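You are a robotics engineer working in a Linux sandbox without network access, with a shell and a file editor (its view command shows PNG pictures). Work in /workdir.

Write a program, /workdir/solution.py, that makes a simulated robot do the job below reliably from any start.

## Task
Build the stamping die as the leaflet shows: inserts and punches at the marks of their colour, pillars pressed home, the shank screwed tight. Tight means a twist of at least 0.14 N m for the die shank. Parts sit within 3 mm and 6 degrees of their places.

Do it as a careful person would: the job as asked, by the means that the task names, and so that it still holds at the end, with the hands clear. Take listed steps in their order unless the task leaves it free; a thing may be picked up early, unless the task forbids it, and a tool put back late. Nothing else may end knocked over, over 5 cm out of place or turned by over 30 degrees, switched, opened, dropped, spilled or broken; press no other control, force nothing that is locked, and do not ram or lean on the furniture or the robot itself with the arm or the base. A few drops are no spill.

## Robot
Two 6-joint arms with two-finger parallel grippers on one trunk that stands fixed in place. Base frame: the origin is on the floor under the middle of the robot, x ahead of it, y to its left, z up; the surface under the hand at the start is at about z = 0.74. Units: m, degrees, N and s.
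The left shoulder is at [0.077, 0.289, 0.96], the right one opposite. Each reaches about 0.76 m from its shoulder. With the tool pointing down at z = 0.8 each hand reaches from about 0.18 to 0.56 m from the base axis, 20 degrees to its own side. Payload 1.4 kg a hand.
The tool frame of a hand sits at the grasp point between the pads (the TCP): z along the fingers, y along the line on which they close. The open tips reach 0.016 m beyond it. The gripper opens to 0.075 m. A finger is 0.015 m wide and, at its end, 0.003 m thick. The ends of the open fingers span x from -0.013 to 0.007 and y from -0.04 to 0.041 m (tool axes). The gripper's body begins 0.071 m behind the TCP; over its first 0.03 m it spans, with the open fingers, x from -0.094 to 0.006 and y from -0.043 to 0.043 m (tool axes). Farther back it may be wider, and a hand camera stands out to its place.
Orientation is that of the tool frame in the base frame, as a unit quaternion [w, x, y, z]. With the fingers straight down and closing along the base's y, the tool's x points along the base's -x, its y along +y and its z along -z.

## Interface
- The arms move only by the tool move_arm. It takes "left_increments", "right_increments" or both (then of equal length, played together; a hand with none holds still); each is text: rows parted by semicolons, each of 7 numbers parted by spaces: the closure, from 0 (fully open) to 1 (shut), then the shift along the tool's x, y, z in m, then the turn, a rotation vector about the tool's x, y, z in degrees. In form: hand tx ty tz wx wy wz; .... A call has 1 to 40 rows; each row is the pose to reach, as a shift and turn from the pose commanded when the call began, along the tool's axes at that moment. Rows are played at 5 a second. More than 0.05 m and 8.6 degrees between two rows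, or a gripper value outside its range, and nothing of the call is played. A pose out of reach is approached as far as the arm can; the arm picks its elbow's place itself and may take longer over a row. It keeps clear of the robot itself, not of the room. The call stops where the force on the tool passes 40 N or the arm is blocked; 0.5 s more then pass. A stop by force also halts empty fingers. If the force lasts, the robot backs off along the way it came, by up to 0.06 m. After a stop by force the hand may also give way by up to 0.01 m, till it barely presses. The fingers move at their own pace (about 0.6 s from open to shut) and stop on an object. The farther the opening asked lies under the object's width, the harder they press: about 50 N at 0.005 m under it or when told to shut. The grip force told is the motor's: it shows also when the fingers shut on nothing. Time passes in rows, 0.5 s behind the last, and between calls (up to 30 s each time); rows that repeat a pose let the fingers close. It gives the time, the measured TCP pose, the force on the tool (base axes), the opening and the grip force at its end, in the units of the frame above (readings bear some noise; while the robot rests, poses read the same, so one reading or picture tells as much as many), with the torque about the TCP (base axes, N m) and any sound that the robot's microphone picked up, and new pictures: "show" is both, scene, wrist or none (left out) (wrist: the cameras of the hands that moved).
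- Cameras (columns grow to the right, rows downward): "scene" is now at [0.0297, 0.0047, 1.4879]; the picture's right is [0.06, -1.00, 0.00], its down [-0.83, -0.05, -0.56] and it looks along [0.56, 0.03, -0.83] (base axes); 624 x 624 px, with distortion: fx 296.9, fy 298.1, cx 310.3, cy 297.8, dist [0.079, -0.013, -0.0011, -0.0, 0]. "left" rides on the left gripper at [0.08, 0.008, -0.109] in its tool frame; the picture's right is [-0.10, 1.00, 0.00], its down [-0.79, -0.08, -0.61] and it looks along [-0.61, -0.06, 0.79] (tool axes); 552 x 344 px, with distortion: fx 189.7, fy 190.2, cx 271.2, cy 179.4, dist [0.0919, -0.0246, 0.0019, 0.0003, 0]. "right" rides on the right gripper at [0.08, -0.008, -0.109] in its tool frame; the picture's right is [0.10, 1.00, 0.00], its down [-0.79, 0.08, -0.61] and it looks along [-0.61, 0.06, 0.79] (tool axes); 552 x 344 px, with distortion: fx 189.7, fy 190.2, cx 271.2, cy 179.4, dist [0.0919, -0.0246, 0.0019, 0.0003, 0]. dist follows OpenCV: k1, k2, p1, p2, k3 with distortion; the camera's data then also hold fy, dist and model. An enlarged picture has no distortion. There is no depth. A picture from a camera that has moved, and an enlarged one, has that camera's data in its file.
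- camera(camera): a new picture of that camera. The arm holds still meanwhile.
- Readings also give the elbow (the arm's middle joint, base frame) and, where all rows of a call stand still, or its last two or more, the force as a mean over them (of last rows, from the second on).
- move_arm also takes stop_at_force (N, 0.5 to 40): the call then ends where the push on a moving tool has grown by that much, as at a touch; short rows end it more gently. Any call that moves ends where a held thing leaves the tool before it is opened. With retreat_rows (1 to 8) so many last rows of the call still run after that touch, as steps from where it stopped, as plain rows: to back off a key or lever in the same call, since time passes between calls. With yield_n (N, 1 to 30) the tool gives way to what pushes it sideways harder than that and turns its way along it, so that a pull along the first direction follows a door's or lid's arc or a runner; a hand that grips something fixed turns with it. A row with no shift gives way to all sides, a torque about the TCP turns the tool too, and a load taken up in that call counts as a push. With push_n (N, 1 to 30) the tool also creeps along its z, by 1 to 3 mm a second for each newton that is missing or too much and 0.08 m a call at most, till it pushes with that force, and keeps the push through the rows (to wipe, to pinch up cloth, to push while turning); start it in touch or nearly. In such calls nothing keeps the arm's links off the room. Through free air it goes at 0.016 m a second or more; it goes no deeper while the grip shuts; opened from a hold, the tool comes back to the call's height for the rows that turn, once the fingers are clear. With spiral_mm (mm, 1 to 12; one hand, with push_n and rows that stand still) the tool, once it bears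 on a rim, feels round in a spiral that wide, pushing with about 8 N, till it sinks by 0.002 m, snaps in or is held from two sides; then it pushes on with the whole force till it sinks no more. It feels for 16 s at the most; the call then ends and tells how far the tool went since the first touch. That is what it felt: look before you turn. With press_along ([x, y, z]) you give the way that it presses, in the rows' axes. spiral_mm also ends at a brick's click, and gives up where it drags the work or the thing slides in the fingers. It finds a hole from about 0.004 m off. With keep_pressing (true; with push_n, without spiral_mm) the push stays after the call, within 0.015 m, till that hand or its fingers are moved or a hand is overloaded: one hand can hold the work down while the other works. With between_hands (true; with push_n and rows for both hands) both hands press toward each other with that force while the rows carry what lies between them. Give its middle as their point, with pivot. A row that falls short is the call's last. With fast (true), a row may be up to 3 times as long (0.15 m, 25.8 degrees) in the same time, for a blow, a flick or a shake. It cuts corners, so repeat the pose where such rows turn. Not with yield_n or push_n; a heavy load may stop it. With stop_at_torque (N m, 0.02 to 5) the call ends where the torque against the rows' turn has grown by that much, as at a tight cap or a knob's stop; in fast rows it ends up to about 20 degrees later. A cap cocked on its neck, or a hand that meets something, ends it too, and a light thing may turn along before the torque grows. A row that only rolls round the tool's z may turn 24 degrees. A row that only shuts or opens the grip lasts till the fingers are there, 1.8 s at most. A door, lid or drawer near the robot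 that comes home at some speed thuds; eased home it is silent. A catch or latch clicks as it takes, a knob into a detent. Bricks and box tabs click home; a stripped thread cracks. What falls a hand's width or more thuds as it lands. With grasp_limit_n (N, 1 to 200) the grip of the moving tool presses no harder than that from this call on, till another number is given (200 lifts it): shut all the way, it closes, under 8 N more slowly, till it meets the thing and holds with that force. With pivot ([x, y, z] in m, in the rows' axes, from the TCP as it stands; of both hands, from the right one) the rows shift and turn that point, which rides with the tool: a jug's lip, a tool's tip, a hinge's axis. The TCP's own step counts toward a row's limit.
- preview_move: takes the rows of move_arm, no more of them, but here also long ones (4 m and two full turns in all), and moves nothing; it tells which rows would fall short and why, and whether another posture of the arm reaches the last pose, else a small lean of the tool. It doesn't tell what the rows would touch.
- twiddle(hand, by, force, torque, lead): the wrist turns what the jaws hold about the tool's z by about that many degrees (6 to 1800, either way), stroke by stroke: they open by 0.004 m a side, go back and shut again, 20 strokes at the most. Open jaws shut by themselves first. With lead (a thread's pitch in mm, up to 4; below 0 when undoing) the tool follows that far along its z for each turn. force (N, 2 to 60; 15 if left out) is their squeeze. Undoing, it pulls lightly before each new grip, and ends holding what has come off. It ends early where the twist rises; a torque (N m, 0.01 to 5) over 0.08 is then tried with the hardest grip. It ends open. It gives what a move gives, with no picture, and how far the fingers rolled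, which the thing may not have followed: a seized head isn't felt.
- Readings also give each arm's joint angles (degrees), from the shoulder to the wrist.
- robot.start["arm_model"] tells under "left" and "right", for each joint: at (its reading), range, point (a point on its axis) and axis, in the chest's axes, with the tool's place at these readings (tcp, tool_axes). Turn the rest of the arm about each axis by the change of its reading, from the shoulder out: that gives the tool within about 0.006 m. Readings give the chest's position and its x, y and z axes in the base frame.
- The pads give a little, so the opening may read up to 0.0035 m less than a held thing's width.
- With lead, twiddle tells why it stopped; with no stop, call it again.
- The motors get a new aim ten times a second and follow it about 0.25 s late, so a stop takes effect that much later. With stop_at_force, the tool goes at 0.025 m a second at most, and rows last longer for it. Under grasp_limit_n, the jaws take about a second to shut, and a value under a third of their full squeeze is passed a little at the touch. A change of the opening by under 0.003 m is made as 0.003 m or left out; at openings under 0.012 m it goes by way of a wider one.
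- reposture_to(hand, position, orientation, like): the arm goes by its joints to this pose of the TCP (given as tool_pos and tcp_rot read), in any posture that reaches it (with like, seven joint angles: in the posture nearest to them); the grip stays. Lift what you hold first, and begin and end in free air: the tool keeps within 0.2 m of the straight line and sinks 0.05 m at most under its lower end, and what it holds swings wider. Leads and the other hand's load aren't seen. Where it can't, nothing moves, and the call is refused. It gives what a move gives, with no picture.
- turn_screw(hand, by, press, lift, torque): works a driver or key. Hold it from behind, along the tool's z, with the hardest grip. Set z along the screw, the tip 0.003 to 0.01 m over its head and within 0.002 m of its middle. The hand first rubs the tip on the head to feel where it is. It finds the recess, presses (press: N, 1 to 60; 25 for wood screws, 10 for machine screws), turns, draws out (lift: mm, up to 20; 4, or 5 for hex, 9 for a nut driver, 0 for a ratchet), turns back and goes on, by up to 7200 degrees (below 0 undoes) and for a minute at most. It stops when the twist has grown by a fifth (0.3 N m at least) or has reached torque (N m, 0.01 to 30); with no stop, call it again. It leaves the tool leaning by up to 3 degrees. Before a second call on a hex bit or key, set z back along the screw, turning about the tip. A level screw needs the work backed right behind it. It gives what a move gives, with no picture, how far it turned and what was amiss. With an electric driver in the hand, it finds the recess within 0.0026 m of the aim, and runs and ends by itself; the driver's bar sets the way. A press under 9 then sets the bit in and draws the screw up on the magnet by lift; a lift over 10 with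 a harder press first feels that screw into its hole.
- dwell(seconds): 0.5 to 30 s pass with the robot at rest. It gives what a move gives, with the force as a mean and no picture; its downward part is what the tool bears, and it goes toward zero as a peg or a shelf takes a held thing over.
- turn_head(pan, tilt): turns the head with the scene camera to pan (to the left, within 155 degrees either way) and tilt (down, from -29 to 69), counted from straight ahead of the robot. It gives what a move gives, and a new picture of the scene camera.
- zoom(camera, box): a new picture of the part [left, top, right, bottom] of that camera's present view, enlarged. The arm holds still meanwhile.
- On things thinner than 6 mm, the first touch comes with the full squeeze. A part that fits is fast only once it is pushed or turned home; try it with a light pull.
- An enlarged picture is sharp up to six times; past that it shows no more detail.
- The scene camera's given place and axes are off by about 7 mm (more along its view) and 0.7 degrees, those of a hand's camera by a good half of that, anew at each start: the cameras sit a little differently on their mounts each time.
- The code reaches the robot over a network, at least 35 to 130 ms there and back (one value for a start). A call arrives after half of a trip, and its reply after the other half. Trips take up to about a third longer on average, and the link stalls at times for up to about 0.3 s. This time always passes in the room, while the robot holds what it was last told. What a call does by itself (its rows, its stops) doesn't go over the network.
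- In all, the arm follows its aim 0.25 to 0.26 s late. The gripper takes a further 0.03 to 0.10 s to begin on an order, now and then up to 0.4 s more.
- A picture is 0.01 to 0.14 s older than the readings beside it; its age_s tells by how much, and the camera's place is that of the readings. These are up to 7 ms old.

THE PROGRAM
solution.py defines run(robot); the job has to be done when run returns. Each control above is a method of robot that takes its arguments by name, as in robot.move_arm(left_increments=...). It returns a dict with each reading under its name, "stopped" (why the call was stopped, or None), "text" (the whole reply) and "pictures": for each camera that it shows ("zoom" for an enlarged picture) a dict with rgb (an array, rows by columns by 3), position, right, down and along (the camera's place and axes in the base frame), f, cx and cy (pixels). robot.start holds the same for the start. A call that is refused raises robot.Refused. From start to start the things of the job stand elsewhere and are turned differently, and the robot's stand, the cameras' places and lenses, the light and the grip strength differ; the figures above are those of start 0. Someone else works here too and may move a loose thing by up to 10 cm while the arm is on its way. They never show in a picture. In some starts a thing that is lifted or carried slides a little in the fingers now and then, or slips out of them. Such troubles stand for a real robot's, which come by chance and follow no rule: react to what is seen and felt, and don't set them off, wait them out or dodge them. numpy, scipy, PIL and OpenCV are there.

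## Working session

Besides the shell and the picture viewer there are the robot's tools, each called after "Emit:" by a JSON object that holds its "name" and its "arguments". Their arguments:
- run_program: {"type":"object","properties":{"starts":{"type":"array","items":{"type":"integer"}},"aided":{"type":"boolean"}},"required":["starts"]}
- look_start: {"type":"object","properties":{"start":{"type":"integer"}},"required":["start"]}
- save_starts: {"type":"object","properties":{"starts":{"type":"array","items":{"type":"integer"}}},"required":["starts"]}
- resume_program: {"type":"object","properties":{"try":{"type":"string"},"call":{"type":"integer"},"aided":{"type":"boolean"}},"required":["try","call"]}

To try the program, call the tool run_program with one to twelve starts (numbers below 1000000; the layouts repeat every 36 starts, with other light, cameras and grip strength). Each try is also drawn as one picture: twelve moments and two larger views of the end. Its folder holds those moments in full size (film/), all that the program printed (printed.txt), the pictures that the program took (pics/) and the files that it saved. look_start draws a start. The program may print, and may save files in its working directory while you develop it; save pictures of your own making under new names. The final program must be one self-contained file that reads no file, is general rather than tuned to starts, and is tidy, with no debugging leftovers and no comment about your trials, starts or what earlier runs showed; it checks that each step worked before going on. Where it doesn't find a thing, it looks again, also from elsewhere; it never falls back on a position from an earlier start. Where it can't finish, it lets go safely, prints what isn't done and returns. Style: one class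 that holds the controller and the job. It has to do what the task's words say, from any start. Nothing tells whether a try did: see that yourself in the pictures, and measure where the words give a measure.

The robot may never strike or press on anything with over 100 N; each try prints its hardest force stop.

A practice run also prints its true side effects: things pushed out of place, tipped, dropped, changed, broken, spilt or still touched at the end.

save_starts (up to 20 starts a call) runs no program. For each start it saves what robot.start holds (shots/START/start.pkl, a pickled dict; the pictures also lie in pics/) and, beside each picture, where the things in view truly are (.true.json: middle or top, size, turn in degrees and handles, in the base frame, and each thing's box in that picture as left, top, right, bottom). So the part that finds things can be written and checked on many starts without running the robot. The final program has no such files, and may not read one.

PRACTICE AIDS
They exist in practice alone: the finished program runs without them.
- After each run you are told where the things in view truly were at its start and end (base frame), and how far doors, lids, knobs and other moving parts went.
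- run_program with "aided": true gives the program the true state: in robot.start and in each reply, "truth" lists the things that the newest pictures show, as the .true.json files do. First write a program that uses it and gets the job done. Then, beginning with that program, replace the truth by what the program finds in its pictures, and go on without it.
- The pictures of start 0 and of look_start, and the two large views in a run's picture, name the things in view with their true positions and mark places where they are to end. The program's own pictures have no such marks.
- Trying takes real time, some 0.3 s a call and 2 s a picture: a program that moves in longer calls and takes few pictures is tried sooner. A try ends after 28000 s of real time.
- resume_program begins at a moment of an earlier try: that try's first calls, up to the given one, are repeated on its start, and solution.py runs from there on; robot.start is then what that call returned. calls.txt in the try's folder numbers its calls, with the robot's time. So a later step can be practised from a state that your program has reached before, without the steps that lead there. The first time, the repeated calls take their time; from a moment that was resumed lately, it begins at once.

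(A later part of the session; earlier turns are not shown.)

```bash
cd /workdir; cat src/d_robot.py
```

```text
# ---------------------------------------------------------------- the robot and the job

STIFFNESS = np.array([80.0, 80.0, 80.0, 10.0, 10.0, 10.0])  # N m for each radian
FRICTION = np.array([0.2, 0.38, 0.22, 0.2, 0.2, 0.15])  # degrees that a joint stays behind its aim
OPEN = 75.0
SLACK = 5.0  # how much wider than a part the fingers open to let go
APPROACH = 50.0  # how far short of a part the hand stops to look
HOVER = 16.0  # how far over a rim a held part stops for a look
RESTING = (3, 3, 3, 0.4, 0.4, 4)  # how far a thing on the table may be from a rough match
SCENE_SPREAD = (3, 3, 5, 0.7, 0.7, 3)
BENCH = (120, -620), (820, 850)
GRID = 5.0
HEADINGS = {"leaflet": range(-40, 41, 5), "rack": range(-120, -59, 5), "shoe": range(0, 360, 15), "spring": [0], "bush": [0]}
RACKED = {"pillar": 5, **{colour + " punch": 5 for colour in MARKS}, "shank": 20}  # heights of their lower ends
LOOSE = ("stripper", "top plate", "holder", "guide", "guide", "spring", "spring", "bush", "bush",
         *(colour + " insert" for colour in MARKS))


def handling(width, height, depth, seat=0, rims=(), round_=False, weight=0.0, push=4.0, tilts=range(-10, 26, 5), hosts=(),
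             skews=(0,)):
    """How a kind of part is gripped and fitted.

    The fingers close on its width and reach down from its top by depth. It rests at the height seat
    above the bench, and on its way down it has to pass rims that belong to the hosts.
    """
    return Record(width=width, height=height, depth=depth, seat=seat, rims=rims, weight=weight, push=push, tilts=tilts,
                  hosts=hosts, skews=skews, turns=np.arange(0, 360, 15 if round_ else 180))


HANDLING = {
    "shoe": handling(32, 24, 10),
    "guide": handling(10, 28, 8, 8, (24,), weight=2),
    "pillar": handling(14, 116, 34, 4, (24,), True, 1.4, 28),
    "stripper": handling(56, 10, 8.5, 36, (120,), weight=6, hosts=("pillar",)),
    "spring": handling(26, 32, 15, 46, (120,), True, push=2, hosts=("pillar",)),
    "bush": handling(21, 22, 12, 78, (120,), True, push=2, hosts=("pillar",)),
    "holder": handling(56, 10, 8.5, 81.5, (120, 100), weight=6, hosts=("pillar", "bush")),
    "top plate": handling(56, 14, 11, 103.5, (120,), weight=10, hosts=("pillar",)),
    "shank": handling(27.5, 51, 35, 105.5, (117.5,), True, 1.3, tilts=[0], hosts=("top plate",)),
    **{colour + " insert": handling(25, 25, 8, 8, (24,), weight=1, skews=(0, 90)) for colour in MARKS},
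    **{colour + " punch": handling(19, 67, 10, 36.5, (91.5, 46), weight=0.7, hosts=("holder",)) for colour in MARKS},
}


def read_pose(position, matrix):
    left, _, right = np.linalg.svd(matrix)
    pose = at(*1000 * np.asarray(position))
    pose[:3, :3] = left @ right
    return pose


def camera_pose(picture):
    return read_pose(picture["position"], np.transpose([picture["right"], picture["down"], picture["along"]]))


def make_view(rgb, pose, focal, centre, **more):
    smooth = cv2.GaussianBlur(rgb.astype(np.float32), (0, 0), 0.7)
    return Record(rgb=rgb, smooth=smooth, colours=colour_maps(smooth), edges=edge_maps(smooth),
                  pose=pose, focal=focal, centre=np.asarray(centre), **more)


def body(part):
    return SHAPES[part.kind], part.pose


def corners_of(bodies):
    return np.vstack([carry(pose, piece.corners) for shape, pose in bodies for piece in shape.solids])


def upright(pose):
    """A frame at the same place and heading whose z is vertical."""
    return at(*pose[:3, 3], yaw=heading(pose))


def grounded(pose, view):
    """The pose slid along the line of sight until it stands flat on the table."""
    sight = pose[:3, 3] - view.pose[:3, 3]
    return at(*(pose[:3, 3] + sight * (TABLE - pose[2, 3]) / sight[2]), yaw=heading(pose))


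class Part:
    """A thing on the bench; its state is loose, racked, held or fitted."""

    def __init__(self, kind, pose=None, state="loose"):
        self.kind, self.pose, self.state = kind, pose, state


class Trouble(Exception):
    """A step did not work."""


def grips(kind, tilt, skew=0):
    """The tool's poses in a part's frame, one for each turn that leaves the part the same."""
    how, lean = HANDLING[kind], np.radians(tilt)
    pads = how.height - how.depth + how.depth / 2 * np.cos(lean) + 6.4 * abs(np.sin(lean))
    return at(z=pads) @ pointing(how.turns + skew, tilt) @ at(z=how.depth / 2 - FINGER[0, 0])


def strain(joints):
    """How awkward a posture is; infinite where the arm cannot take it."""
    margins = np.nan_to_num(np.minimum(joints - JOINT_LOW, JOINT_HIGH - joints), nan=-99)
    cost = (np.clip(1 - margins / [20, 15, 30, 15, 30, 15], 0, 1) ** 2).sum(-1) * 2 + (joints[..., 5] / 250) ** 2
    return np.where(margins.min(-1) > 2, cost, np.inf)


def eased(count):
    """Shares of a way, with a gentle start and end."""
    share = np.arange(1, count + 1) / count
    return share - 0.6 * np.sin(2 * np.pi * share) / (2 * np.pi)


class DieBuilder:
    """Finds the parts, learns the errors of arms and cameras, and builds the die step by step."""

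    def __init__(self, robot):
        self.robot = robot
        self.reading = robot.start
        self.lenses = {name: {key: value for key, value in picture.items() if key != "rgb"} | {"size": picture["rgb"].shape[1::-1]}
                       for name, picture in robot.start["pictures"].items()}
        self.scene_error = np.eye(4)
        self.scene_pose = camera_pose(self.lenses["scene"])
        self.arms = {}
        for hand in SHOULDERS:
            mount = inv(self.read_tool(hand)) @ camera_pose(self.lenses[hand])
            self.arms[hand] = Record(mount=mount, eye=mount, offsets=np.zeros(6), tip=np.eye(4), opening=OPEN, held=None,
                                     aim=self.joints(hand), lag=np.zeros(6), trim=np.zeros(6), force=np.zeros(3))
        self.parts = [Part(kind) for kind in ("leaflet", "rack", "shoe", *LOOSE)]
        self.rack, self.shoe = self.parts[1:3]
        self.sightings = []
        self.stations = {}
        self.mat = None

    # ---- where the hands are

    def read_tool(self, hand):
        matrix = Rotation.from_quat(np.roll(self.reading[hand + "_tcp_rot"], -1)).as_matrix()
        return read_pose(self.reading[hand + "_tool_pos"], matrix)

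    def joints(self, hand):
        return inverse(hand, self.read_tool(hand))

    def tool(self, hand, joints=None):
        """The true pose of the tool at these joint readings, by default the present ones."""
        arm = self.arms[hand]
        return forward(hand, (self.joints(hand) if joints is None else joints) + arm.offsets) @ arm.tip

    def joints_for(self, hand, pose):
        arm = self.arms[hand]
        return inverse(hand, pose @ inv(arm.tip)) - arm.offsets

    def width(self, hand):
        return 1000 * self.reading[hand + "_opening"]

    # ---- moving

    def play(self, hand, aims, **options):
        """Sends joint aims as rows."""
        arm = self.arms[hand]
        for first in range(0, len(aims), 24):
            chunk = np.asarray(aims[first:first + 24])
            steps = vector_of(inv(forward(hand, arm.aim)) @ forward(hand, chunk)) * [1e-3, 1e-3, 1e-3, 1, 1, 1]
            text = ";".join(" ".join(f"{value:.6f}" for value in (1 - arm.opening / OPEN, *step)) for step in steps)
            self.reading = self.robot.move_arm(**{hand + "_increments": text}, **options)
            arm.aim = chunk[-1]
            if self.reading["stopped"]:
                arm.aim = self.joints(hand)
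                raise Trouble(self.reading["stopped"])

    def give(self, hand, joints, force):
        """How far the joints give while the tool exerts this force."""
        torque = (jacobian(hand, joints)[..., :3] * np.asarray(force)[..., None, :]).sum(-1) / 1000
        return np.degrees(torque / STIFFNESS)

    def follow(self, hand, path, force=None, free=True):
        """Takes the joints along a path, allowing for friction and for the force that the tool is to exert."""
        arm = self.arms[hand]
        force = arm.force if force is None else np.asarray(force, float)
        place, lags = self.joints(hand), []
        for joints in path:
            moving = np.abs(joints - place) > 0.1
            arm.lag = np.where(moving, np.sign(joints - place) * FRICTION, arm.lag)
            place = np.where(moving, joints, place)
            lags.append(arm.lag + arm.trim)
        forces = np.linspace(arm.force, force, len(path) + 1)[1:]
        arm.force = force
        self.play(hand, self.limited(hand, path + self.give(hand, path, forces) + lags))
        if free:
            arm.trim = np.clip(arm.trim + 0.35 * (path[-1] - self.joints(hand)), -1.5, 1.5)

    def limited(self, hand, aims):
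        """The aims, with more put in wherever a step would be too long for one row."""
        aims = np.vstack([self.arms[hand].aim, aims])
        poses = forward(hand, aims)
        steps = vector_of(inv(poses[:-1]) @ poses[1:])
        counts = np.maximum(norm(steps[:, :3], axis=1) / 45, norm(steps[:, 3:], axis=1) / 6.5).astype(int) + 1
        return np.vstack([np.linspace(a, b, count + 1)[1:] for a, b, count in zip(aims, aims[1:], counts)])

    def line(self, hand, start, goal, pace):
        """Joints along a straight way of the tool, at so many mm a row."""
        way = vector_of(inv(start) @ goal)
        count = int(max(norm(way[:3]), 6 * norm(way[3:])) / pace) + 2
        return self.joints_for(hand, start @ motion(eased(count)[:, None] * way))

    def glide(self, hand, goal, pace=8.0, force=None, free=True):
        path = self.line(hand, self.tool(hand), goal, pace)
        if slack(path).min() < -4:
            raise Trouble("a straight move leaves the arm's reach")
        self.follow(hand, path, force, free)

    def miss(self, hand, goal, point=(0, 0, 0)):
        """How far a point that rides with the tool is from where the goal would have it."""
        return (carry(self.tool(hand), [point]) - carry(goal, [point]))[0]

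    def set_opening(self, hand, opening):
        arm = self.arms[hand]
        arm.opening = float(np.clip(opening, 0, OPEN))
        self.play(hand, [arm.aim])

    # ---- keeping clear

    def obstacles(self, *leave_out):
        return [TRUNK] + [body(part) for part in self.parts
                          if part.pose is not None and part.state != "held" and all(part is not p for p in leave_out)]

    def hand_skin(self, hand, opening=None):
        arm = self.arms[hand]
        points = [PALM_SKIN, skin(fingers(self.width(hand) if opening is None else opening), 5)]
        if arm.held and opening is None:
            points.append(carry(arm.grip, skin(SHAPES[arm.held.kind], 7)))
        return np.vstack(points)

    def routes(self, hand, start, goal):
        """Joint paths from start to goal, from the direct one to ones that draw up and in at both ends."""
        def drawn(joints, rise):
            pose = self.tool(hand, joints)
            inward = unit((SHOULDERS[hand] - pose[:3, 3]) * [1, 1, 0])
            options = self.joints_for(hand, at(*(rise * UP + np.arange(0, 200, 20)[:, None] * inward).T) @ pose)
            return options[np.argmax(slack(options) > 3)] if (slack(options) > 3).any() else joints

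        low = min(self.tool(hand, joints)[2, 3] for joints in (start, goal))
        for height in (None, low + 40, low + 80, 915, 955, 1000, 1050):
            stops = [start, goal]
            if height:
                stops[1:1] = [drawn(joints, max(height - self.tool(hand, joints)[2, 3], 0)) for joints in stops]
            lengths = np.cumsum([0] + [np.abs((b - a) * [1, 1, 0.8, 0.6, 0.6, 0.6]).max() + 1e-3 for a, b in zip(stops, stops[1:])])
            way = eased(int(lengths[-1] / 2.6) + 2) * lengths[-1]
            yield np.transpose([np.interp(way, lengths, column) for column in np.transpose(stops)])

    def room(self, hand, joints, points, obstacles, floor=TABLE):
        """The least gap that the hand's points and the forearm keep at these joints."""
        chain = frames(hand, np.atleast_2d(joints) + self.arms[hand].offsets)
        cloud = carry(chain[-1] @ self.arms[hand].tip, points)
        forearm = carry(chain[2], np.linspace([-60, 0, 60], LINKS[3], 8))
        return min(clearance(cloud, obstacles), cloud[..., 2].min() - floor, clearance(forearm, obstacles[1:], 65) - 40)

    def travel(self, hand, goal):
        """Goes to a pose through free air."""
        start, end = self.joints(hand), self.joints_for(hand, goal)
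        if slack(end) < -2:
            raise Trouble("a pose is out of reach")
        points, obstacles = self.hand_skin(hand), self.obstacles()
        wanted = min(18, 0.8 * self.room(hand, np.array([start, end]), points, obstacles))
        best, widest = None, -np.inf
        for path in self.routes(hand, start, end):
            room = self.room(hand, path, points, obstacles)
            if room > widest:
                best, widest = path, room
            if room >= wanted:
                break
        if widest < min(wanted, 2):
            raise Trouble("there is no free way to a pose")
        self.follow(hand, best)

    def use(self, working):
        """Takes the other hands out of the way and out of the scene camera's view."""
        for hand, shoulder in SHOULDERS.items():
            side = np.sign(shoulder[1])
            goal = at(130, side * 590, 1000) @ pointing(side * 50, 0)
            if hand != working and norm(self.miss(hand, goal)) > 50:
                self.travel(hand, goal)
```

```bash
cd /workdir; cat src/e_look.py
```

```text
    # ---- looking

    def camera(self, name, source):
        """The true pose of a camera, from its given pose or from the joints of its arm."""
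        return source @ self.scene_error if name == "scene" else self.tool(name, source) @ self.arms[name].eye

    def look(self, camera, points, margin=0):
        """An enlarged view that takes in the points and a margin round them."""
        lens = self.lenses[camera]
        local = carry(inv(self.camera(camera, self.scene_pose if camera == "scene" else self.joints(camera))), points)
        local = np.vstack([local + [margin, margin, 0], local - [margin, margin, 0]])
        flat = local[:, :2] / np.maximum(local[:, 2:], 20)
        bend = 1 + lens["dist"][0] * np.minimum((flat**2).sum(1, keepdims=True), 1.5)
        size = np.array(lens["size"])
        pixels = np.clip(lens["f"] * flat * bend + [lens["cx"], lens["cy"]], 0, size)
        half = size / 2 * np.clip((np.ptp(pixels, axis=0) / size).max() * 1.1, 1 / 6, 1)
        middle = np.clip((pixels.min(0) + pixels.max(0)) / 2, half, size - half)
        box = [int(value) for value in np.r_[middle - half, middle + half].round()]
        picture = self.robot.zoom(camera=camera, box=box)["pictures"]["zoom"]
        if camera == "scene":
            source = camera_pose(picture)
            own = [TRUNK] + [(PALM, self.tool(hand)) for hand in self.arms]
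        else:
            source = inverse(camera, camera_pose(picture) @ inv(self.arms[camera].mount))
            own = [(shape, self.tool(camera, source)) for shape in (fingers(self.width(camera)), Record(solids=PALM.solids[:1]))]
        return make_view(picture["rgb"], self.camera(camera, source), picture["f"], (picture["cx"], picture["cy"]),
                         camera=camera, source=source, own=own)

    def panorama(self):
        """One sharp view of the bench, pieced together from enlarged scene pictures."""
        tiles = [self.look("scene", outline(560, 470, 0, TABLE, (460, y))) for y in (-340, 120, 580)]
        whole = Record(**vars(tiles[1]))
        whole.focal, whole.centre = 850.0, np.zeros(2)
        border = project(whole, outline(640, 1420, 0, TABLE, (480, 120)))
        whole.centre = -border.min(0)
        size = tuple(int(value) for value in np.ptp(border, axis=0))
        rgb = np.zeros((*size[::-1], 3), np.uint8)
        for tile in tiles[::2] + tiles[1:2]:
            zoom = whole.focal / tile.focal
            warp = np.c_[zoom * np.eye(2), whole.centre - zoom * tile.centre]
            cv2.warpAffine(tile.rgb, warp, size, rgb, cv2.INTER_LINEAR, cv2.BORDER_TRANSPARENT)
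        return make_view(rgb, whole.pose, whole.focal, whole.centre, camera="scene", source=whole.source, own=whole.own)

    def detect(self, view, kind, others, low, high, spread=RESTING):
        """The best match for a thing that stands on the table between two corners, or None."""
        shape, others = SHAPES[kind], others + view.own
        maps = masked_maps(view, others)
        found = search(view, maps, shape, low, high, HEADINGS.get(kind, range(0, 180, 15)))
        matches = []
        for score, pose in found[:4]:
            if score > max(0.85 * found[0][0], 0.5):
                fit = align(view, [(shape, pose)], others, pose, spread)
                fit.pose = fit.move @ pose
                fit.merit = likeness(view, maps, shape, fit.pose) + fit.support
                matches.append(fit)
        return max([fit for fit in matches if fit.support > 0.35], key=lambda fit: fit.merit, default=None)

    def spot(self, view, part, reach, spread=RESTING):
        """The match for a part near where it is thought to be, turned as little as its symmetry allows."""
        place = part.pose[:2, 3]
        fit = self.detect(view, part.kind, self.obstacles(part), place - reach, place + reach, spread)
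        if fit is None or fit.merit < 1.15:
            return None
        if abs((heading(fit.pose) - heading(part.pose) + 180) % 360 - 180) > 90 and part.kind != "shoe":
            fit.pose = fit.pose @ at(yaw=180)
            fit.information = fit.information * np.outer(*[[-1, -1, 1, -1, -1, 1]] * 2)
        return fit

    def locate(self, view, parts, low=BENCH[0], high=BENCH[1]):
        """Searches the view for those of the parts whose place is unknown, the clearest matches first."""
        for least in (1.35, 1.15):
            for part in parts:
                if part.pose is None:
                    fit = self.detect(view, part.kind, self.obstacles(), low, high, SCENE_SPREAD)
                    if fit and fit.merit > least:
                        part.pose = grounded(fit.pose, view)

    def viewpoint(self, hand, point, bearing, tilt, distance):
        """A tool pose from which the hand's camera looks at the point."""
        reach = point - SHOULDERS[hand]
        pose = pointing(np.degrees(np.arctan2(reach[1], reach[0])) + bearing, tilt)
        return at(*(point - carry(pose @ self.arms[hand].eye, [distance * unit(np.array([0, -0.35, 1]))])[0])) @ pose

    def visit(self, hand, point, wanted):
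        """Brings the hand's camera as near as it can to the wanted bearing, tilt and distance from the point."""
        options = np.array(list(itertools.product(range(-90, 91, 15), range(-40, 41, 10), range(190, 400, 30))))
        points, obstacles = self.hand_skin(hand), self.obstacles()
        for option in options[np.argsort(norm((options - wanted) / [30, 15, 50], axis=1))]:
            pose = self.viewpoint(hand, point, *option)
            joints = self.joints_for(hand, pose)
            if slack(joints) > 5 and self.room(hand, joints, points, obstacles, TABLE + 40) > 22:
                self.travel(hand, pose)
                return True
        return False

    # ---- learning the errors of arms and cameras

    def learn_eye(self, hand):
        """Finds the hand's camera relative to the fingers that it sees."""
        arm, bodies = self.arms[hand], [(fingers(self.width(hand)), self.tool(hand))]
        view = self.look(hand, carry(self.tool(hand), outline(40, 110, 0, 0)))
        fit = align(view, bodies, [], view.pose, (4, 4, 4, 0.4, 0.4, 0.4))
        if fit.support > 0.5:
            arm.eye = inv(self.tool(hand)) @ inv(fit.move) @ self.tool(hand) @ arm.eye
        return fit.support > 0.5

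    def note(self, view, part, fit):
        if fit is None:
            return
        covariance = inv(fit.information + 1e-3 * np.eye(6)) + np.diag(np.square([0.7, 0.7, 0.7, 0.2, 0.2, 0.2]))
        self.sightings.append(Record(camera=view.camera, source=view.source, part=self.parts.index(part),
                                     seen=inv(view.pose) @ fit.pose, weight=np.linalg.cholesky(inv(covariance)).T))

    def adjust(self):
        """Fits the errors of joints, tools and scene camera, and the sighted parts' places, to all sightings."""
        sighted = sorted({sighting.part for sighting in self.sightings})
        spread = np.r_[[2.0] * 6, [1.5] * 3, [0.4] * 3, [2.0] * 6, [1.5] * 3, [0.4] * 3, 5, 5, 8, 0.6, 0.6, 0.6]
        places = {index: self.parts[index].pose for index in sighted}

        def misfit(values):
            for arm, errors in zip(self.arms.values(), values[:24].reshape(2, 12)):
                arm.offsets, arm.tip = errors[:6], motion(errors[6:])
            self.scene_error = motion(values[24:30])
            for index, (x, y, yaw) in zip(sighted, values[30:].reshape(-1, 3)):
                self.parts[index].pose = places[index] @ at(x, y, yaw=yaw)
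            return np.concatenate([values[:30] / spread] + [
                sighting.weight @ vector_of(inv(self.camera(sighting.camera, sighting.source) @ sighting.seen)
                                            @ self.parts[sighting.part].pose) for sighting in self.sightings])

        misfit(least_squares(misfit, np.zeros(30 + 3 * len(sighted)), loss="soft_l1", f_scale=2, ftol=1e-4).x)

    def calibrate(self, overview):
        """Looks at the shoe and at a thing farther out with each hand from several sides."""
        self.note(overview, self.shoe, self.spot(overview, self.shoe, 15, SCENE_SPREAD))
        loose = [part for part in self.parts if part.kind in LOOSE and part.pose is not None]
        for hand, shoulder in SHOULDERS.items():
            self.use(hand)
            far = min(loose, key=lambda part: norm(part.pose[:2, 3] - shoulder[:2] - [450, 0]) - 4 * HANDLING[part.kind].width)
            self.note(overview, far, self.spot(overview, far, 15, SCENE_SPREAD))
            plan = [(self.shoe, 0, 0), (self.shoe, -60, 10), (self.shoe, 60, -10), (far, 0, 20)]
            knows_eye, seen = False, 0
            for part, bearing, tilt in plan:
                if self.visit(hand, part.pose[:3, 3], (bearing, tilt, 220 if seen else 280)):
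                    knows_eye = knows_eye or self.learn_eye(hand)
                    view = self.look(hand, corners_of([body(part)]), 20 if seen else 45)
                    fit = self.spot(view, part, 20 if seen else 60, (4, 4, 5, 1, 1, 3) if seen else (6, 6, 12, 3, 3, 4))
                    if fit:
                        self.note(view, part, fit)
                        self.adjust()
                        seen += 1
            if seen < 2 or not knows_eye:
                raise Trouble(f"the {hand} arm could not be calibrated")

    # ---- taking stock

    def read_rack(self, view):
        """Tells which part stands at which place of the rack."""
        places = self.rack.pose @ at(np.array(RACK_PLACES, float))
        scores = np.array([[likeness(view, view.colours, SHAPES[kind], place @ at(z=RACKED[kind])) if kind != "pillar" else 0.4
                            for place in places] for kind in ("pillar", *RACKED)])
        kinds = ("pillar", *RACKED)
        for row, column in zip(*linear_sum_assignment(scores, maximize=True)):
            self.parts.append(Part(kinds[row], places[column] @ at(z=RACKED[kinds[row]]), "racked"))

    def read_marks(self, view):
        """Tells the station of each colour from the marks on the shoe."""
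        patches = carry(self.shoe.pose @ at(np.array(STATIONS, float), MARK_ROW, 24), outline(8, 3, 0))
        shares = [read_maps(view.colours, COLOURS.index(colour), project(view, patches)).mean(1) for colour in MARKS]
        rows, columns = linear_sum_assignment(shares, maximize=True)
        self.stations = {MARKS[row]: STATIONS[column] for row, column in zip(rows, columns)}
        return np.array(shares)[rows, columns].min()

    def map_mat(self, view):
        """Maps how far each place on the bench is from the mat's edge and from what is fixed on it."""
        axes = [np.arange(low, high, GRID) for low, high in zip(*BENCH)]
        pixels = project(view, np.stack(np.meshgrid(*axes, [TABLE], indexing="ij"), -1)[:, :, 0])
        movable = cover(view, [body(part) for part in self.parts if part.kind in HANDLING and part.state == "loose"
                               and part.pose is not None], 10)
        mat = read_maps(((view.colours[0] > 0.5) | movable)[None], 0, pixels) & inside(view, pixels)
        mat = cv2.medianBlur(mat.astype(np.uint8), 3)
        _, regions, sizes, _ = cv2.connectedComponentsWithStats(mat, connectivity=4)
        mat = np.pad(regions[1:-1, 1:-1] == 1 + sizes[1:, cv2.CC_STAT_AREA].argmax(), 1)
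        self.mat = GRID * cv2.distanceTransform(mat.astype(np.uint8), cv2.DIST_L2, 3)

    def inland(self, points):
        return read_maps(self.mat[None], 0, ((points[..., :2] - BENCH[0]) / GRID)[..., ::-1]).min(-1)

    def take_stock(self, view):
        """Finds anew all loose things whose place the view shows."""
        loose = [part for part in self.parts if part.state == "loose"]
        for part in loose:
            if part.pose is not None and not hidden(corners_of([body(part)]), view.pose[:3, 3], view.own, 0).any():
                part.pose = None
        self.locate(view, loose)

    def survey(self):
        """Finds everything on the bench, and calibrates on the way."""
        self.use(None)
        self.turn_head(0)
        view = self.panorama()
        self.take_stock(view)
        if self.shoe.pose is None or self.rack.pose is None:
            raise Trouble("the shoe or the rack is not to be seen")
        self.read_rack(view)
        self.calibrate(view)
        self.use(None)
        view = self.panorama()
        self.parts = [part for part in self.parts if part.state != "racked"]
        self.take_stock(view)
        self.read_rack(view)
        self.read_marks(view)
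        self.map_mat(view)
        self.rack.state = self.parts[0].state = "fixed"

    def turn_head(self, pan):
        self.reading = self.robot.turn_head(pan=pan, tilt=55)
        self.scene_pose = camera_pose(self.reading["pictures"]["scene"])
```

```bash
cd /workdir; cat src/f_handle.py src/g_job.py
```

```text
    # ---- planning grips

    def handiest(self, hand, stops, opening, obstacles, needed):
        """Of several series of tool poses the easiest that keeps clear: its cost and its index."""
        joints = self.joints_for(hand, stops)
        costs, points = strain(joints).max(1), self.hand_skin(hand, opening)
        best = np.inf, None
        for index in np.argsort(costs):
            if costs[index] >= best[0]:
                break
            room = self.room(hand, joints[index], points, obstacles, TABLE - 12)
            if room > needed:
                best = min(best, (costs[index] + max(1 - room / (4 * needed), 0), index), key=lambda option: option[0])
        return best

    def plan(self, part, target, rise, tilts, skews=(0,)):
        """The easiest way to take a part to a target that is approached from rise above it, or None."""
        how, obstacles, plans = HANDLING[part.kind], self.obstacles(part), []
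        lift = 45 if part.state == "racked" else 12
        for hand, tilt, skew in itertools.product(self.arms, tilts, skews):
            poses = grips(part.kind, tilt, skew)
            takes, leaves = part.pose @ poses, target @ poses
            takes = np.stack([takes, takes @ at(z=-20), takes @ at(z=-APPROACH), at(z=lift) @ takes], 1)
            leaves = np.stack([leaves, at(z=rise / 2) @ leaves, at(z=rise) @ leaves], 1)
            bound = sum(strain(self.joints_for(hand, stops)).max(1).min() for stops in (takes, leaves))
            plans.append(Record(hand=hand, takes=takes, leaves=leaves, poses=poses, cost=(tilt / 35) ** 2, bound=bound))
        best = None
        for plan in sorted(plans, key=lambda plan: plan.cost + plan.bound):
            if plan.cost + plan.bound >= (best.cost if best else np.inf):
                break
            for plan.early in (0, 4, 8):
                cost, leave = self.handiest(plan.hand, at(z=plan.early) @ plan.leaves, how.width + SLACK, obstacles, 0.7)
                if leave is not None:
                    break
            for margin in (9, 5):
                plan.opening = min(how.width + 2 * margin, OPEN)
                more, take = self.handiest(plan.hand, plan.takes, plan.opening, obstacles, 2.5)
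                if take is not None:
                    break
            plan.cost += cost + more + plan.early / 8 + (9 - margin) / 4
            if plan.cost < (best.cost if best else np.inf):
                best, plan.grip = plan, plan.poses[take]
                plan.turn = at(yaw=how.turns[leave] - how.turns[take])
        return best

    # ---- taking hold

    def find_closely(self, hand, part):
        """The part's pose as the hand's camera sees it, or None if it is not about where it was."""
        view = self.look(hand, corners_of([body(part)]), 18)
        if part.state == "racked":
            fit = align(view, [body(part)], self.obstacles(part) + view.own, part.pose @ at(z=HANDLING[part.kind].height),
                        (3.5, 3.5, 1.5, 0.5, 0.5, 1))
            return fit.move @ part.pose if fit.support > 0.35 else None
        fit = self.spot(view, part, 22)
        if fit and len(HANDLING[part.kind].turns) > 2:
            return fit.pose @ at(yaw=heading(part.pose) - heading(fit.pose))
        return fit and fit.pose

    def settle(self, hand, goal, within, point=(0, 0, 0)):
        """Repeats a move until a point of the tool is that near its goal, sideways."""
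        for _ in range(3):
            miss = self.miss(hand, goal, point)
            if norm(miss * [1, 1, 0.5]) < within:
                break
            self.glide(hand, goal)

    def grasp(self, part, plan):
        """Closes the fingers on the part."""
        hand, arm, how = plan.hand, self.arms[plan.hand], HANDLING[part.kind]
        self.use(hand)
        arm.opening = OPEN
        self.travel(hand, part.pose @ plan.grip @ at(z=-APPROACH))
        seen = self.find_closely(hand, part)
        if seen is None or np.abs(vector_of(inv(part.pose) @ seen)).max() > 10:
            part.pose = part.pose if seen is None else seen
            raise Trouble(f"the {part.kind} is not where it was")
        part.pose = seen
        goal = seen @ plan.grip
        arm.opening = plan.opening
        self.glide(hand, goal @ at(z=-how.depth - 6), 10)
        self.glide(hand, goal, 6)
        self.settle(hand, goal, 1.3)
        off = vector_of(inv(goal) @ self.tool(hand)) * [1, 0, 1, 0, 1, 0]
        self.set_opening(hand, 0)
        if not -5.5 < self.width(hand) - how.width < 3:
            raise Trouble(f"the fingers missed the {part.kind}")
        arm.held, arm.grip = part, inv(plan.grip @ motion(off))

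    def lift(self, hand):
        arm = self.arms[hand]
        part, start = arm.held, self.tool(hand)
        rise = 45 if part.state == "racked" else 12
        part.state = "held"
        self.glide(hand, at(z=rise) @ start, 6, HANDLING[part.kind].weight * UP)

    def see_grip(self, hand, view):
        """Measures how the held part sits between the fingers."""
        arm, tool = self.arms[hand], self.tool(hand, view.source)
        fit = align(view, [(SHAPES[arm.held.kind], tool @ arm.grip)], view.own, tool @ at(z=10), (2, 0.7, 2, 0.5, 1.5, 0.5))
        if fit.support < 0.35:
            raise Trouble(f"the {arm.held.kind} is not seen in the fingers")
        arm.grip = inv(tool) @ fit.move @ tool @ arm.grip

    def release(self, hand, rise):
        """Lets go of the part where it is and draws the hand up."""
        arm = self.arms[hand]
        part, pose = arm.held, self.tool(hand)
        part.pose, part.state, arm.held = pose @ arm.grip, "loose", None
        self.set_opening(hand, HANDLING[part.kind].width + SLACK)
        self.glide(hand, at(z=rise) @ pose, 9, np.zeros(3))

    def lean(self, hand, force):
        """Changes the force on what the tool touches, staying where it is."""
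        rows = int(norm(force - self.arms[hand].force) / 3) + 1
        self.follow(hand, np.tile(self.joints(hand), (rows, 1)), force, False)

    # ---- moving things about the bench

    def free_places(self, part, reserved):
        """Poses where the part would stand clear of everything, handy ones first."""
        hand = min(self.arms, key=lambda hand: norm(part.pose[:3, 3] - SHOULDERS[hand]))
        spots = np.stack(np.meshgrid(*[np.arange(low, high, 20) for low, high in zip(*BENCH)]), -1).reshape(-1, 2)
        reach = spots - SHOULDERS[hand][:2]
        costs = np.abs(norm(reach, axis=1) - 400) + 0.25 * (norm(spots - part.pose[:2, 3], axis=1))
        points, obstacles = skin(SHAPES[part.kind], 10), self.obstacles(part) + reserved
        for index in np.argsort(costs)[:900]:
            for turn in (0, 45, -45):
                pose = at(*spots[index], TABLE, yaw=np.degrees(np.arctan2(*reach[index, ::-1])) + turn)
                cloud = carry(pose, points)
                if self.inland(cloud) > 20 and clearance(cloud, obstacles, 35) >= 28:
                    yield pose
                    break

    def set_aside(self, part, reserved=(), suits=lambda pose: True):
        """Stands a part on a free place of the bench."""
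        for target in itertools.islice(self.free_places(part, list(reserved)), 60):
            plan = self.plan(part, target, 25, range(-30, 51, 5), HANDLING[part.kind].skews)
            if plan and suits(target):
                break
        else:
            raise Trouble(f"the {part.kind} cannot be reached or set down")
        hand, arm = plan.hand, self.arms[plan.hand]
        self.grasp(part, plan)
        self.lift(hand)
        self.travel(hand, at(z=25) @ target @ plan.turn @ inv(arm.grip))
        self.see_grip(hand, self.look(hand, carry(self.tool(hand) @ arm.grip, skin(SHAPES[part.kind], 20)), 8))
        goal = target @ plan.turn @ inv(arm.grip)
        self.glide(hand, at(z=5) @ goal, 7)
        self.glide(hand, at(z=-2) @ goal, 3, -1.0 * UP, False)
        self.release(hand, 25)
        part.pose = at(*part.pose[:2, 3], TABLE, yaw=heading(part.pose))

    def shoe_way(self):
        """Where both hands reach the shoe well, with the ground swept on the way and what stands on it."""
        start = self.shoe.pose
        spots = np.vstack([start[:2, 3], list(itertools.product(range(260, 420, 10), range(-130, 130, 10)))])
        left, right = (norm(spots - shoulder[:2], axis=1) for shoulder in SHOULDERS.values())
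        costs = sum(np.maximum(excess, 0) ** 2 for excess in ((right - 415) / 15, (left - 440) / 30, (295 - spots[:, 0]) / 20))
        costs += norm(spots - start[:2, 3], axis=1) / 150 + 0.5 * (np.arange(len(spots)) > 0)
        foot = carry(start, outline(196, 92, 0))
        others = {part: carry(part.pose, skin(SHAPES[part.kind], 10)) for part in self.parts
                  if part is not self.shoe and part.pose is not None}
        best = Record(cost=np.inf)
        for index in np.argsort(costs):
            if costs[index] >= best.cost:
                break
            target = at(*(spots[index] - start[:2, 3])) @ start
            end = carry(target, outline(196, 92, 0))
            swept = solid(np.vstack([ring + z * UP for ring in (foot, end) for z in (0, 150)])), at()
            berth = block(196, 92, 0, 0, 150), target
            blocking = [part for part, cloud in others.items() if clearance(cloud, [swept], 14) < 14
                        or clearance(cloud, [berth], 60) < (22 if part.state == "loose" else 55)]
            cost = costs[index] + 1.2 * len(blocking)
            if cost < best.cost and all(part.state == "loose" for part in blocking) and self.inland(end) > 5:
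                best = Record(cost=cost, target=target, blocking=blocking, swept=swept)
        if best.cost == np.inf:
            raise Trouble("there is no room for the shoe within reach")
        return best

    def bring_shoe(self):
        """Slides the shoe, which is too heavy to lift, to where both hands reach it."""
        way = self.shoe_way()
        shift = (way.target - self.shoe.pose)[:3, 3]
        if norm(shift) < 8:
            return
        for part in way.blocking:
            self.set_aside(part, [way.swept])
        plan = self.plan(self.shoe, way.target, 25, range(-10, 26, 5))
        if plan is None:
            raise Trouble("the shoe is out of reach")
        hand, plan.opening = plan.hand, 2 * SLOTS[1] - 3.5
        self.grasp(self.shoe, plan)
        start, drag = self.tool(hand), 5 * unit(shift) + 6 * UP
        self.lean(hand, drag)
        self.glide(hand, at(*shift) @ start, 7, free=False)
        self.lean(hand, np.zeros(3))
        self.release(hand, 40)

    # ---- fitting parts to the die

    def assembly(self):
        return [self.shoe] + [part for part in self.parts if part.state == "fitted"]

    def see_die(self, view, others, spread=(2.5, 2.5, 2.5, 0.6, 0.6, 0.6)):
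        """Matches the shoe and all that is on it to the view."""
        parts = self.assembly()
        fit = align(view, [body(part) for part in parts], others + view.own, self.shoe.pose @ at(z=40), spread)
        if fit.support < 0.35:
            raise Trouble("the die is not seen where it was")
        for part in parts:
            part.pose = fit.move @ part.pose

    def see_seat(self, hand, seat):
        """Looks at the held part and at the die; gives the pose in which the part is to end."""
        arm = self.arms[hand]
        shape, how = SHAPES[arm.held.kind], HANDLING[arm.held.kind]
        points = [corners_of([(shape, self.tool(hand) @ arm.grip)]), carry(self.shoe.pose, outline(170, 80, 0, 24))]
        view = self.look(hand, np.vstack(points), 4)
        self.see_grip(hand, view)
        held = [(shape, self.tool(hand, view.source) @ arm.grip)]
        self.see_die(view, held)
        target = self.shoe.pose @ seat
        return target

    def wiggle(self, hand, goal, radius):
        """Feels round the goal in a widening circle while bearing down."""
        turns = np.arange(1, 17) * np.pi / 4
        radii = radius * np.interp(turns, [0, 5, 11, turns[-1]], [0.4, 1, 1, 0])
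        poses = at(radii * np.cos(turns), radii * np.sin(turns)) @ goal @ at(yaw=0.3 * radii * np.sin(0.5 * turns))
        self.follow(hand, self.joints_for(hand, poses), free=False)

    def enter(self, hand, goal, height, depth):
        """Takes the held part past a rim that it meets at that height above its goal; tells if it went in."""
        point = self.arms[hand].grip[:3, 3]
        for rise in (8, 3):
            self.glide(hand, at(z=height + rise) @ goal, 9)
        self.settle(hand, at(z=height + 3) @ goal, 0.9, point)
        inner = at(z=height - depth) @ goal
        self.glide(hand, inner, 4, free=False)
        for radius in (2.0, 3.0, 4.5):
            if self.miss(hand, inner, point)[2] < depth / 2:
                break
            self.wiggle(hand, inner, radius)
        return self.miss(hand, inner, point)[2] < depth / 2

    def mount(self, part, seat, plan):
        """Carries the part to its seat and lets it go there."""
        hand, arm, how = plan.hand, self.arms[plan.hand], HANDLING[part.kind]
        self.grasp(part, plan)
        self.lift(hand)
        seat, rise = seat @ plan.turn, how.rims[0] - how.seat + HOVER
        self.travel(hand, at(z=rise) @ self.shoe.pose @ seat @ inv(arm.grip))
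        for _ in range(3):
            goal = self.see_seat(hand, seat) @ inv(arm.grip)
            if all(self.enter(hand, goal, rim - how.seat, 7) for rim in how.rims):
                break
            self.glide(hand, at(z=rise) @ goal)
        else:
            raise Trouble(f"the {part.kind} does not go in")
        goal = at(*self.miss(hand, goal)[:2]) @ goal
        self.glide(hand, at(z=plan.early) @ goal, 9, free=False)
        if not plan.early:
            self.lean(hand, -how.push * UP)
            self.lean(hand, np.zeros(3))
        self.release(hand, rise)
        part.pose = self.shoe.pose @ seat

    def inspect(self, hand, part):
        """How far the part stands above its seat, or None if it is not seen there."""
        self.set_opening(hand, OPEN)
        view = self.look(hand, np.vstack([corners_of([body(part)]), carry(self.shoe.pose, outline(170, 80, 0, 24))]), 4)
        seat = inv(self.shoe.pose) @ part.pose
        self.see_die(view, [body(part)])
        part.pose = self.shoe.pose @ seat
        fit = align(view, [body(part)], self.obstacles(part) + view.own, part.pose, (0.5, 0.5, 3, 0.4, 0.4, 0.4))
        return (fit.move @ part.pose - part.pose)[2, 3] if fit.support > 0.35 else None

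    def fit_part(self, kind, x, y):
        how = HANDLING[kind]
        seat, rise = at(x, y, how.seat), how.rims[0] - how.seat + HOVER
        spares = [part for part in self.parts if part.kind == kind and part.state in ("loose", "racked") and part.pose is not None]
        part = min(spares, key=lambda part: norm(part.pose[:3, 3] - self.shoe.pose[:3, 3]))
        plan = self.plan(part, self.shoe.pose @ seat, rise, how.tilts)
        if plan is None:
            self.set_aside(part, suits=lambda pose: self.plan(Part(kind, pose), self.shoe.pose @ seat, rise, how.tilts))
            plan = self.plan(part, self.shoe.pose @ seat, rise, how.tilts)
        self.mount(part, seat, plan)
        self.inspect(plan.hand, part)
        part.state = "fitted"

    def steps(self):
        """The leaflet's steps: each part's kind and its place on the shoe."""
        def pair(kind):
            return [(kind, x, 0) for x in POSTS]

        def marked(kind):
            return [(f"{colour} {kind}", x, 0) for colour, x in self.stations.items()]

        return [*marked("insert"), *[("guide", 0, y) for y in SLOTS], *pair("pillar"), ("stripper", 0, 0), *pair("spring"),
                *pair("bush"), ("holder", 0, 0), *marked("punch"), ("top plate", 0, 0), ("shank", 0, 0)]
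```

```bash
cd /workdir; cat dev/harness.py dev/cfg.py dev/trace.py dev/tt dev/vf.py dev/lib.py solution.py; nproc; free -g
```

```text
"""dev wrapper: logs replies and fits, pickles the state at checkpoints, resumes from one."""
import sys,os,pickle,time,traceback,importlib
sys.path.insert(0,'/workdir/dev')
import lib
from lib import *
class Spy:
    def __init__(s,robot,n=0): s._r=robot; s.start=robot.start; s.Refused=robot.Refused; s.n=n; s.log=[]
    def __getattr__(s,name):
        f=getattr(s._r,name)
        def call(**k):
            s.n+=1; r=f(**k)
            d={a:b for a,b in r.items() if a not in('pictures','truth')}; d.update(n=s.n,call=name,args=k,aims={h:a.aim.copy() for h,a in G.b.arms.items()})
            s.log.append(d); return r
        return call
class G: fits=[]; views=[]; b=None
_align=lib.align
def align(view,bodies,others,pivot,spread):
    r=_align(view,bodies,others,pivot,spread)
    if not hasattr(view,'no'):
        view.no=len(G.views); G.views.append(dict(jpg=cv2.imencode('.jpg',view.rgb[:,:,::-1],[1,97])[1],focal=view.focal,centre=view.centre,camera=view.camera,source=view.source,call=G.b.robot.n))
    G.fits.append(dict(view=view.no,pose=view.pose.copy(),bodies=bodies,others=others,pivot=pivot,spread=spread,move=r.move,support=r.support,by=sys._getframe(1).f_code.co_name))
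    return r
lib.align=align
def say(*a):
    print(f'[{G.b.robot.n} t{G.b.reading["time_s"]:.0f} f{len(G.fits)}]',*[np.round(x,2) if isinstance(x,(float,np.floating)) else x for x in a],flush=True)
lib.say=say
def checkpoint(b=None):
    b=G.b; pickle.dump({k:v for k,v in vars(b).items() if k!='robot'},open(f'state_{b.robot.n}.pkl','wb'))
lib.checkpoint=checkpoint
TR=None
def tr(*a):
    TR.write(f'[{G.b.robot.n} t{G.b.reading["time_s"]:.0f} f{len(G.fits)}] '+' '.join(str(np.round(x,2) if isinstance(x,(float,np.floating)) else x) for x in a)+'\n'); TR.flush()
def traced(name,fmt):
    if not hasattr(DieBuilder,name): return
    f=getattr(DieBuilder,name)
    def g(self,*a,**k):
        n=len(G.fits)
        try: r=f(self,*a,**k)
        except Trouble as e:
            if not hasattr(e,'told'): e.told=1; tr('!!',name,e)
            raise
        try:
            o=fmt(self,r,G.fits[n:],*a,**k)
            if o is not None: tr(name,*o)
        except Exception as e: tr(name,'fmt',repr(e))
        return r
    setattr(DieBuilder,name,g)
def fs(F): return [f"{vector_of(inv(f['pivot'])@f['move']@f['pivot']).round(1)} s{f['support']:.2f}" for f in F]
exec(open('/workdir/dev/trace.py').read())
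def run(robot):
    global TR
    TR=open('trace.txt','w')
    cfg={}; exec(open('/workdir/dev/cfg.py').read(),vars(lib),cfg); t0=time.time()
    state=cfg.get('STATE')
    spy=Spy(robot,int(state.split('_')[-1][:-4]) if state else 0)
    if state:
        b=DieBuilder.__new__(DieBuilder); vars(b).update(pickle.load(open('/workdir/runs/'+state,'rb'))); b.robot=spy
    else: b=DieBuilder(spy)
    G.b=b
    try: cfg['main'](b)
    except BaseException: traceback.print_exc(file=sys.stdout)
    finally:
        checkpoint(); pickle.dump(dict(log=spy.log,fits=G.fits,views=G.views),open('log.pkl','wb')); say('real',round(time.time()-t0),'cpu',round(time.process_time()))
STATE='015_start0/state_70.pkl'
def main(b):
    p=[p for p in b.parts if p.state=='fitted'][0]; p.pose=p.pose@at(z=-2)
    for s in b.steps()[1:8]:
        b.fit_part(*s); checkpoint()
def _g(b,r,F,h,goal,pace=8,force=None,free=True): return (' ',b.miss(h,goal).round(1),'' if free else 'C',round(b.tool(h)[2,3]-740,1))
traced('glide',_g)
traced('wiggle',lambda b,r,F,h,g,rad:(rad,b.miss(h,g).round(1)))
traced('lean',lambda b,r,F,h,f:(f,b.tool(h)[:3,3].round(1),b.reading[h+'_contact_force']))
traced('plan',lambda b,r,F,p,*a,**k:r and (p.kind,r.hand,'cost',r.cost,'tilt',round(np.degrees(np.arccos(-r.grip[2,2]))),'open',r.opening,'early',r.early))
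traced('find_closely',lambda b,r,F,h,p:(p.kind,None if r is None else vector_of(inv(p.pose)@r).round(1),[round(f['support'],2) for f in F]))
traced('grasp',lambda b,r,F,p,pl:(p.kind,'w',b.width(pl.hand)))
traced('see_grip',lambda b,r,F,*a,**k:fs(F))
traced('see_die',lambda b,r,F,*a,**k:fs(F))
traced('enter',lambda b,r,F,*a:(r,))
traced('inspect',lambda b,r,F,h,p:(p.kind,r,*fs(F[-1:])))
traced('shoe_way',lambda b,r,F:(b.shoe.pose[:2,3].round(),r.target[:2,3].round(),r.cost,[p.kind for p in r.blocking]))
for _n in('travel','play','mount','set_aside'): traced(_n,lambda *a,**k:None)
#!/bin/bash
# trace of a run without the plain glides
d=$(ls -d /workdir/runs/$1* | head -1); grep -v "glide .*\]  " $d/trace.txt | sed 's/np.float64//g; s/  */ /g'; ls $d | grep state | tr '\n' ' '
"""vf.py RUN [fit numbers]: list or draw logged fits"""
from harness import *
def load(run): return pickle.load(open(glob.glob(f'/workdir/runs/{run}*')[0]+'/log.pkl','rb'))
def getview(L,f):
    d=L['views'][f['view']]; return make_view(cv2.imdecode(d['jpg'],1)[:,:,::-1].copy(),f['pose'],d['focal'],d['centre'],camera=d['camera'],own=[],no=0)
def name(sh):
    for k,s in SHAPES.items():
        if len(s.solids)==len(sh.solids) and len(s.edges)==len(sh.edges) and all(a.corners.shape==b.corners.shape and np.allclose(a.corners,b.corners) for a,b in zip(s.solids,sh.solids)) and len(s.spots)==len(sh.spots) and all(np.array_equal(a,b) for a,b in zip(s.spots,sh.spots)): return k
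    return '?'
if __name__=='__main__':
    L=load(sys.argv[1]); a=sys.argv[2:]
    if a and a[0]=='l':
        for i,f in list(enumerate(L['fits']))[int(a[1]):int(a[2])]:
            v=L['views'][f['view']]; print(i,'call',v['call'],v['camera'],f['by'],name(f['bodies'][0][0]),len(f['bodies']),round(f['support'],2),vector_of(inv(f['pivot'])@f['move']@f['pivot']))
    else:
        ims=[]; k=2 if len(a)<=4 else 1
        for t in a:
            f=L['fits'][int(t.rstrip('r'))]; v=getview(L,f); B=[(s,f['move']@p) for s,p in f['bodies']]
            im=cv2.resize(v.rgb,None,fx=k,fy=k,interpolation=cv2.INTER_CUBIC) if t.endswith('r') else draw(v,B,f['others'],k=k)
            if v.camera=='scene': im=crop(im,v,B,k,60)
            ims.append(label(im,f"{t} {f['support']:.2f}"))
        sheet(ims,2 if k==2 else 3,scale=.75 if k==2 else 1)
"""dev: load the src pieces into one namespace + drawing helpers"""
import glob,json,pickle,time,sys
exec(compile(''.join(open(f).read() for f in sorted(glob.glob('/workdir/src/[a-z]_*.py'))),'/workdir/out/all.py','exec'))
open('/workdir/out/all.py','w').write(''.join(open(f).read() for f in sorted(glob.glob('/workdir/src/[a-z]_*.py'))))
np.set_printoptions(precision=2,suppress=True,linewidth=190)
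def loadview(path,pose=None):
    p=json.load(open(path+'.json')); rgb=cv2.imread(path+'.png')[:,:,::-1].copy()
    T=np.eye(4); u,s,v=np.linalg.svd(np.array([p['right'],p['down'],p['along']]).T); T[:3,:3]=u@v; T[:3,3]=np.array(p['position'])*1000
    return make_view(rgb,T if pose is None else pose,p['f'],(p['cx'],p['cy']),raw=p,own=[])
def draw(view,bodies,others=(),im=None,col=(255,0,255),k=2):
    if im is None: im=cv2.resize(view.rgb,None,fx=k,fy=k,interpolation=cv2.INTER_CUBIC)
    try: e=visible_edges(view,bodies,list(others))
    except ValueError: return im
    for u,v in (project(view,e[:,:3])+.5)*k-.5: cv2.circle(im,(int(round(u*4)),int(round(v*4))),4,col,-1,cv2.LINE_AA,2)
    return im
def crop(im,view,bodies,k=2,m=25):
    P=np.vstack([project(view,carry(p,s.corners)) for sh,p in bodies for s in sh.solids])*k
    a=np.maximum(P.min(0)-m,0).astype(int); b=(P.max(0)+m).astype(int); return im[a[1]:b[1],a[0]:b[0]]
def sheet(ims,cols,name='m',scale=1):
    h=max(i.shape[0] for i in ims); w=max(i.shape[1] for i in ims)
    M=np.zeros((h*((len(ims)+cols-1)//cols),w*cols,3),np.uint8)
    for k,i in enumerate(ims): M[k//cols*h:k//cols*h+i.shape[0],k%cols*w:k%cols*w+i.shape[1]]=i
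    if scale!=1: M=cv2.resize(M,None,fx=scale,fy=scale,interpolation=cv2.INTER_AREA)
    cv2.imwrite(f'/workdir/out/{name}.png',np.ascontiguousarray(M[:,:,::-1]))
def label(im,t):
    im=np.ascontiguousarray(im); cv2.putText(im,t,(4,18),0,.55,(255,255,0),1,cv2.LINE_AA); return im
def rectify(view,P,w,h,res=10,step=5):
    xs=(np.arange(int(w*res))+.5)/res-w/2; ys=h/2-(np.arange(int(h*res))+.5)/res
    X,Y=np.meshgrid(xs,ys); uv=project(view,carry(P,np.stack([X,Y,X*0],-1).reshape(-1,3))).reshape(*X.shape,2).astype(np.float32)
    im=cv2.remap(view.rgb,uv,None,cv2.INTER_CUBIC)
    for x in range(-int(w/2//step)*step,int(w/2)+1,step):
        for y in range(-int(h/2//step)*step,int(h/2)+1,step):
            cv2.drawMarker(im,(int((x+w/2)*res),int((h/2-y)*res)),(255,0,255) if x*y==0 else (255,255,0),0,5)
    return im
import sys
sys.path.insert(0, '/workdir/dev')
import harness
def run(robot):
    harness.run(robot)
2
               total        used        free      shared  buff/cache   available
Mem:               3           0           3           0           0           3
Swap:              0           0           0
```

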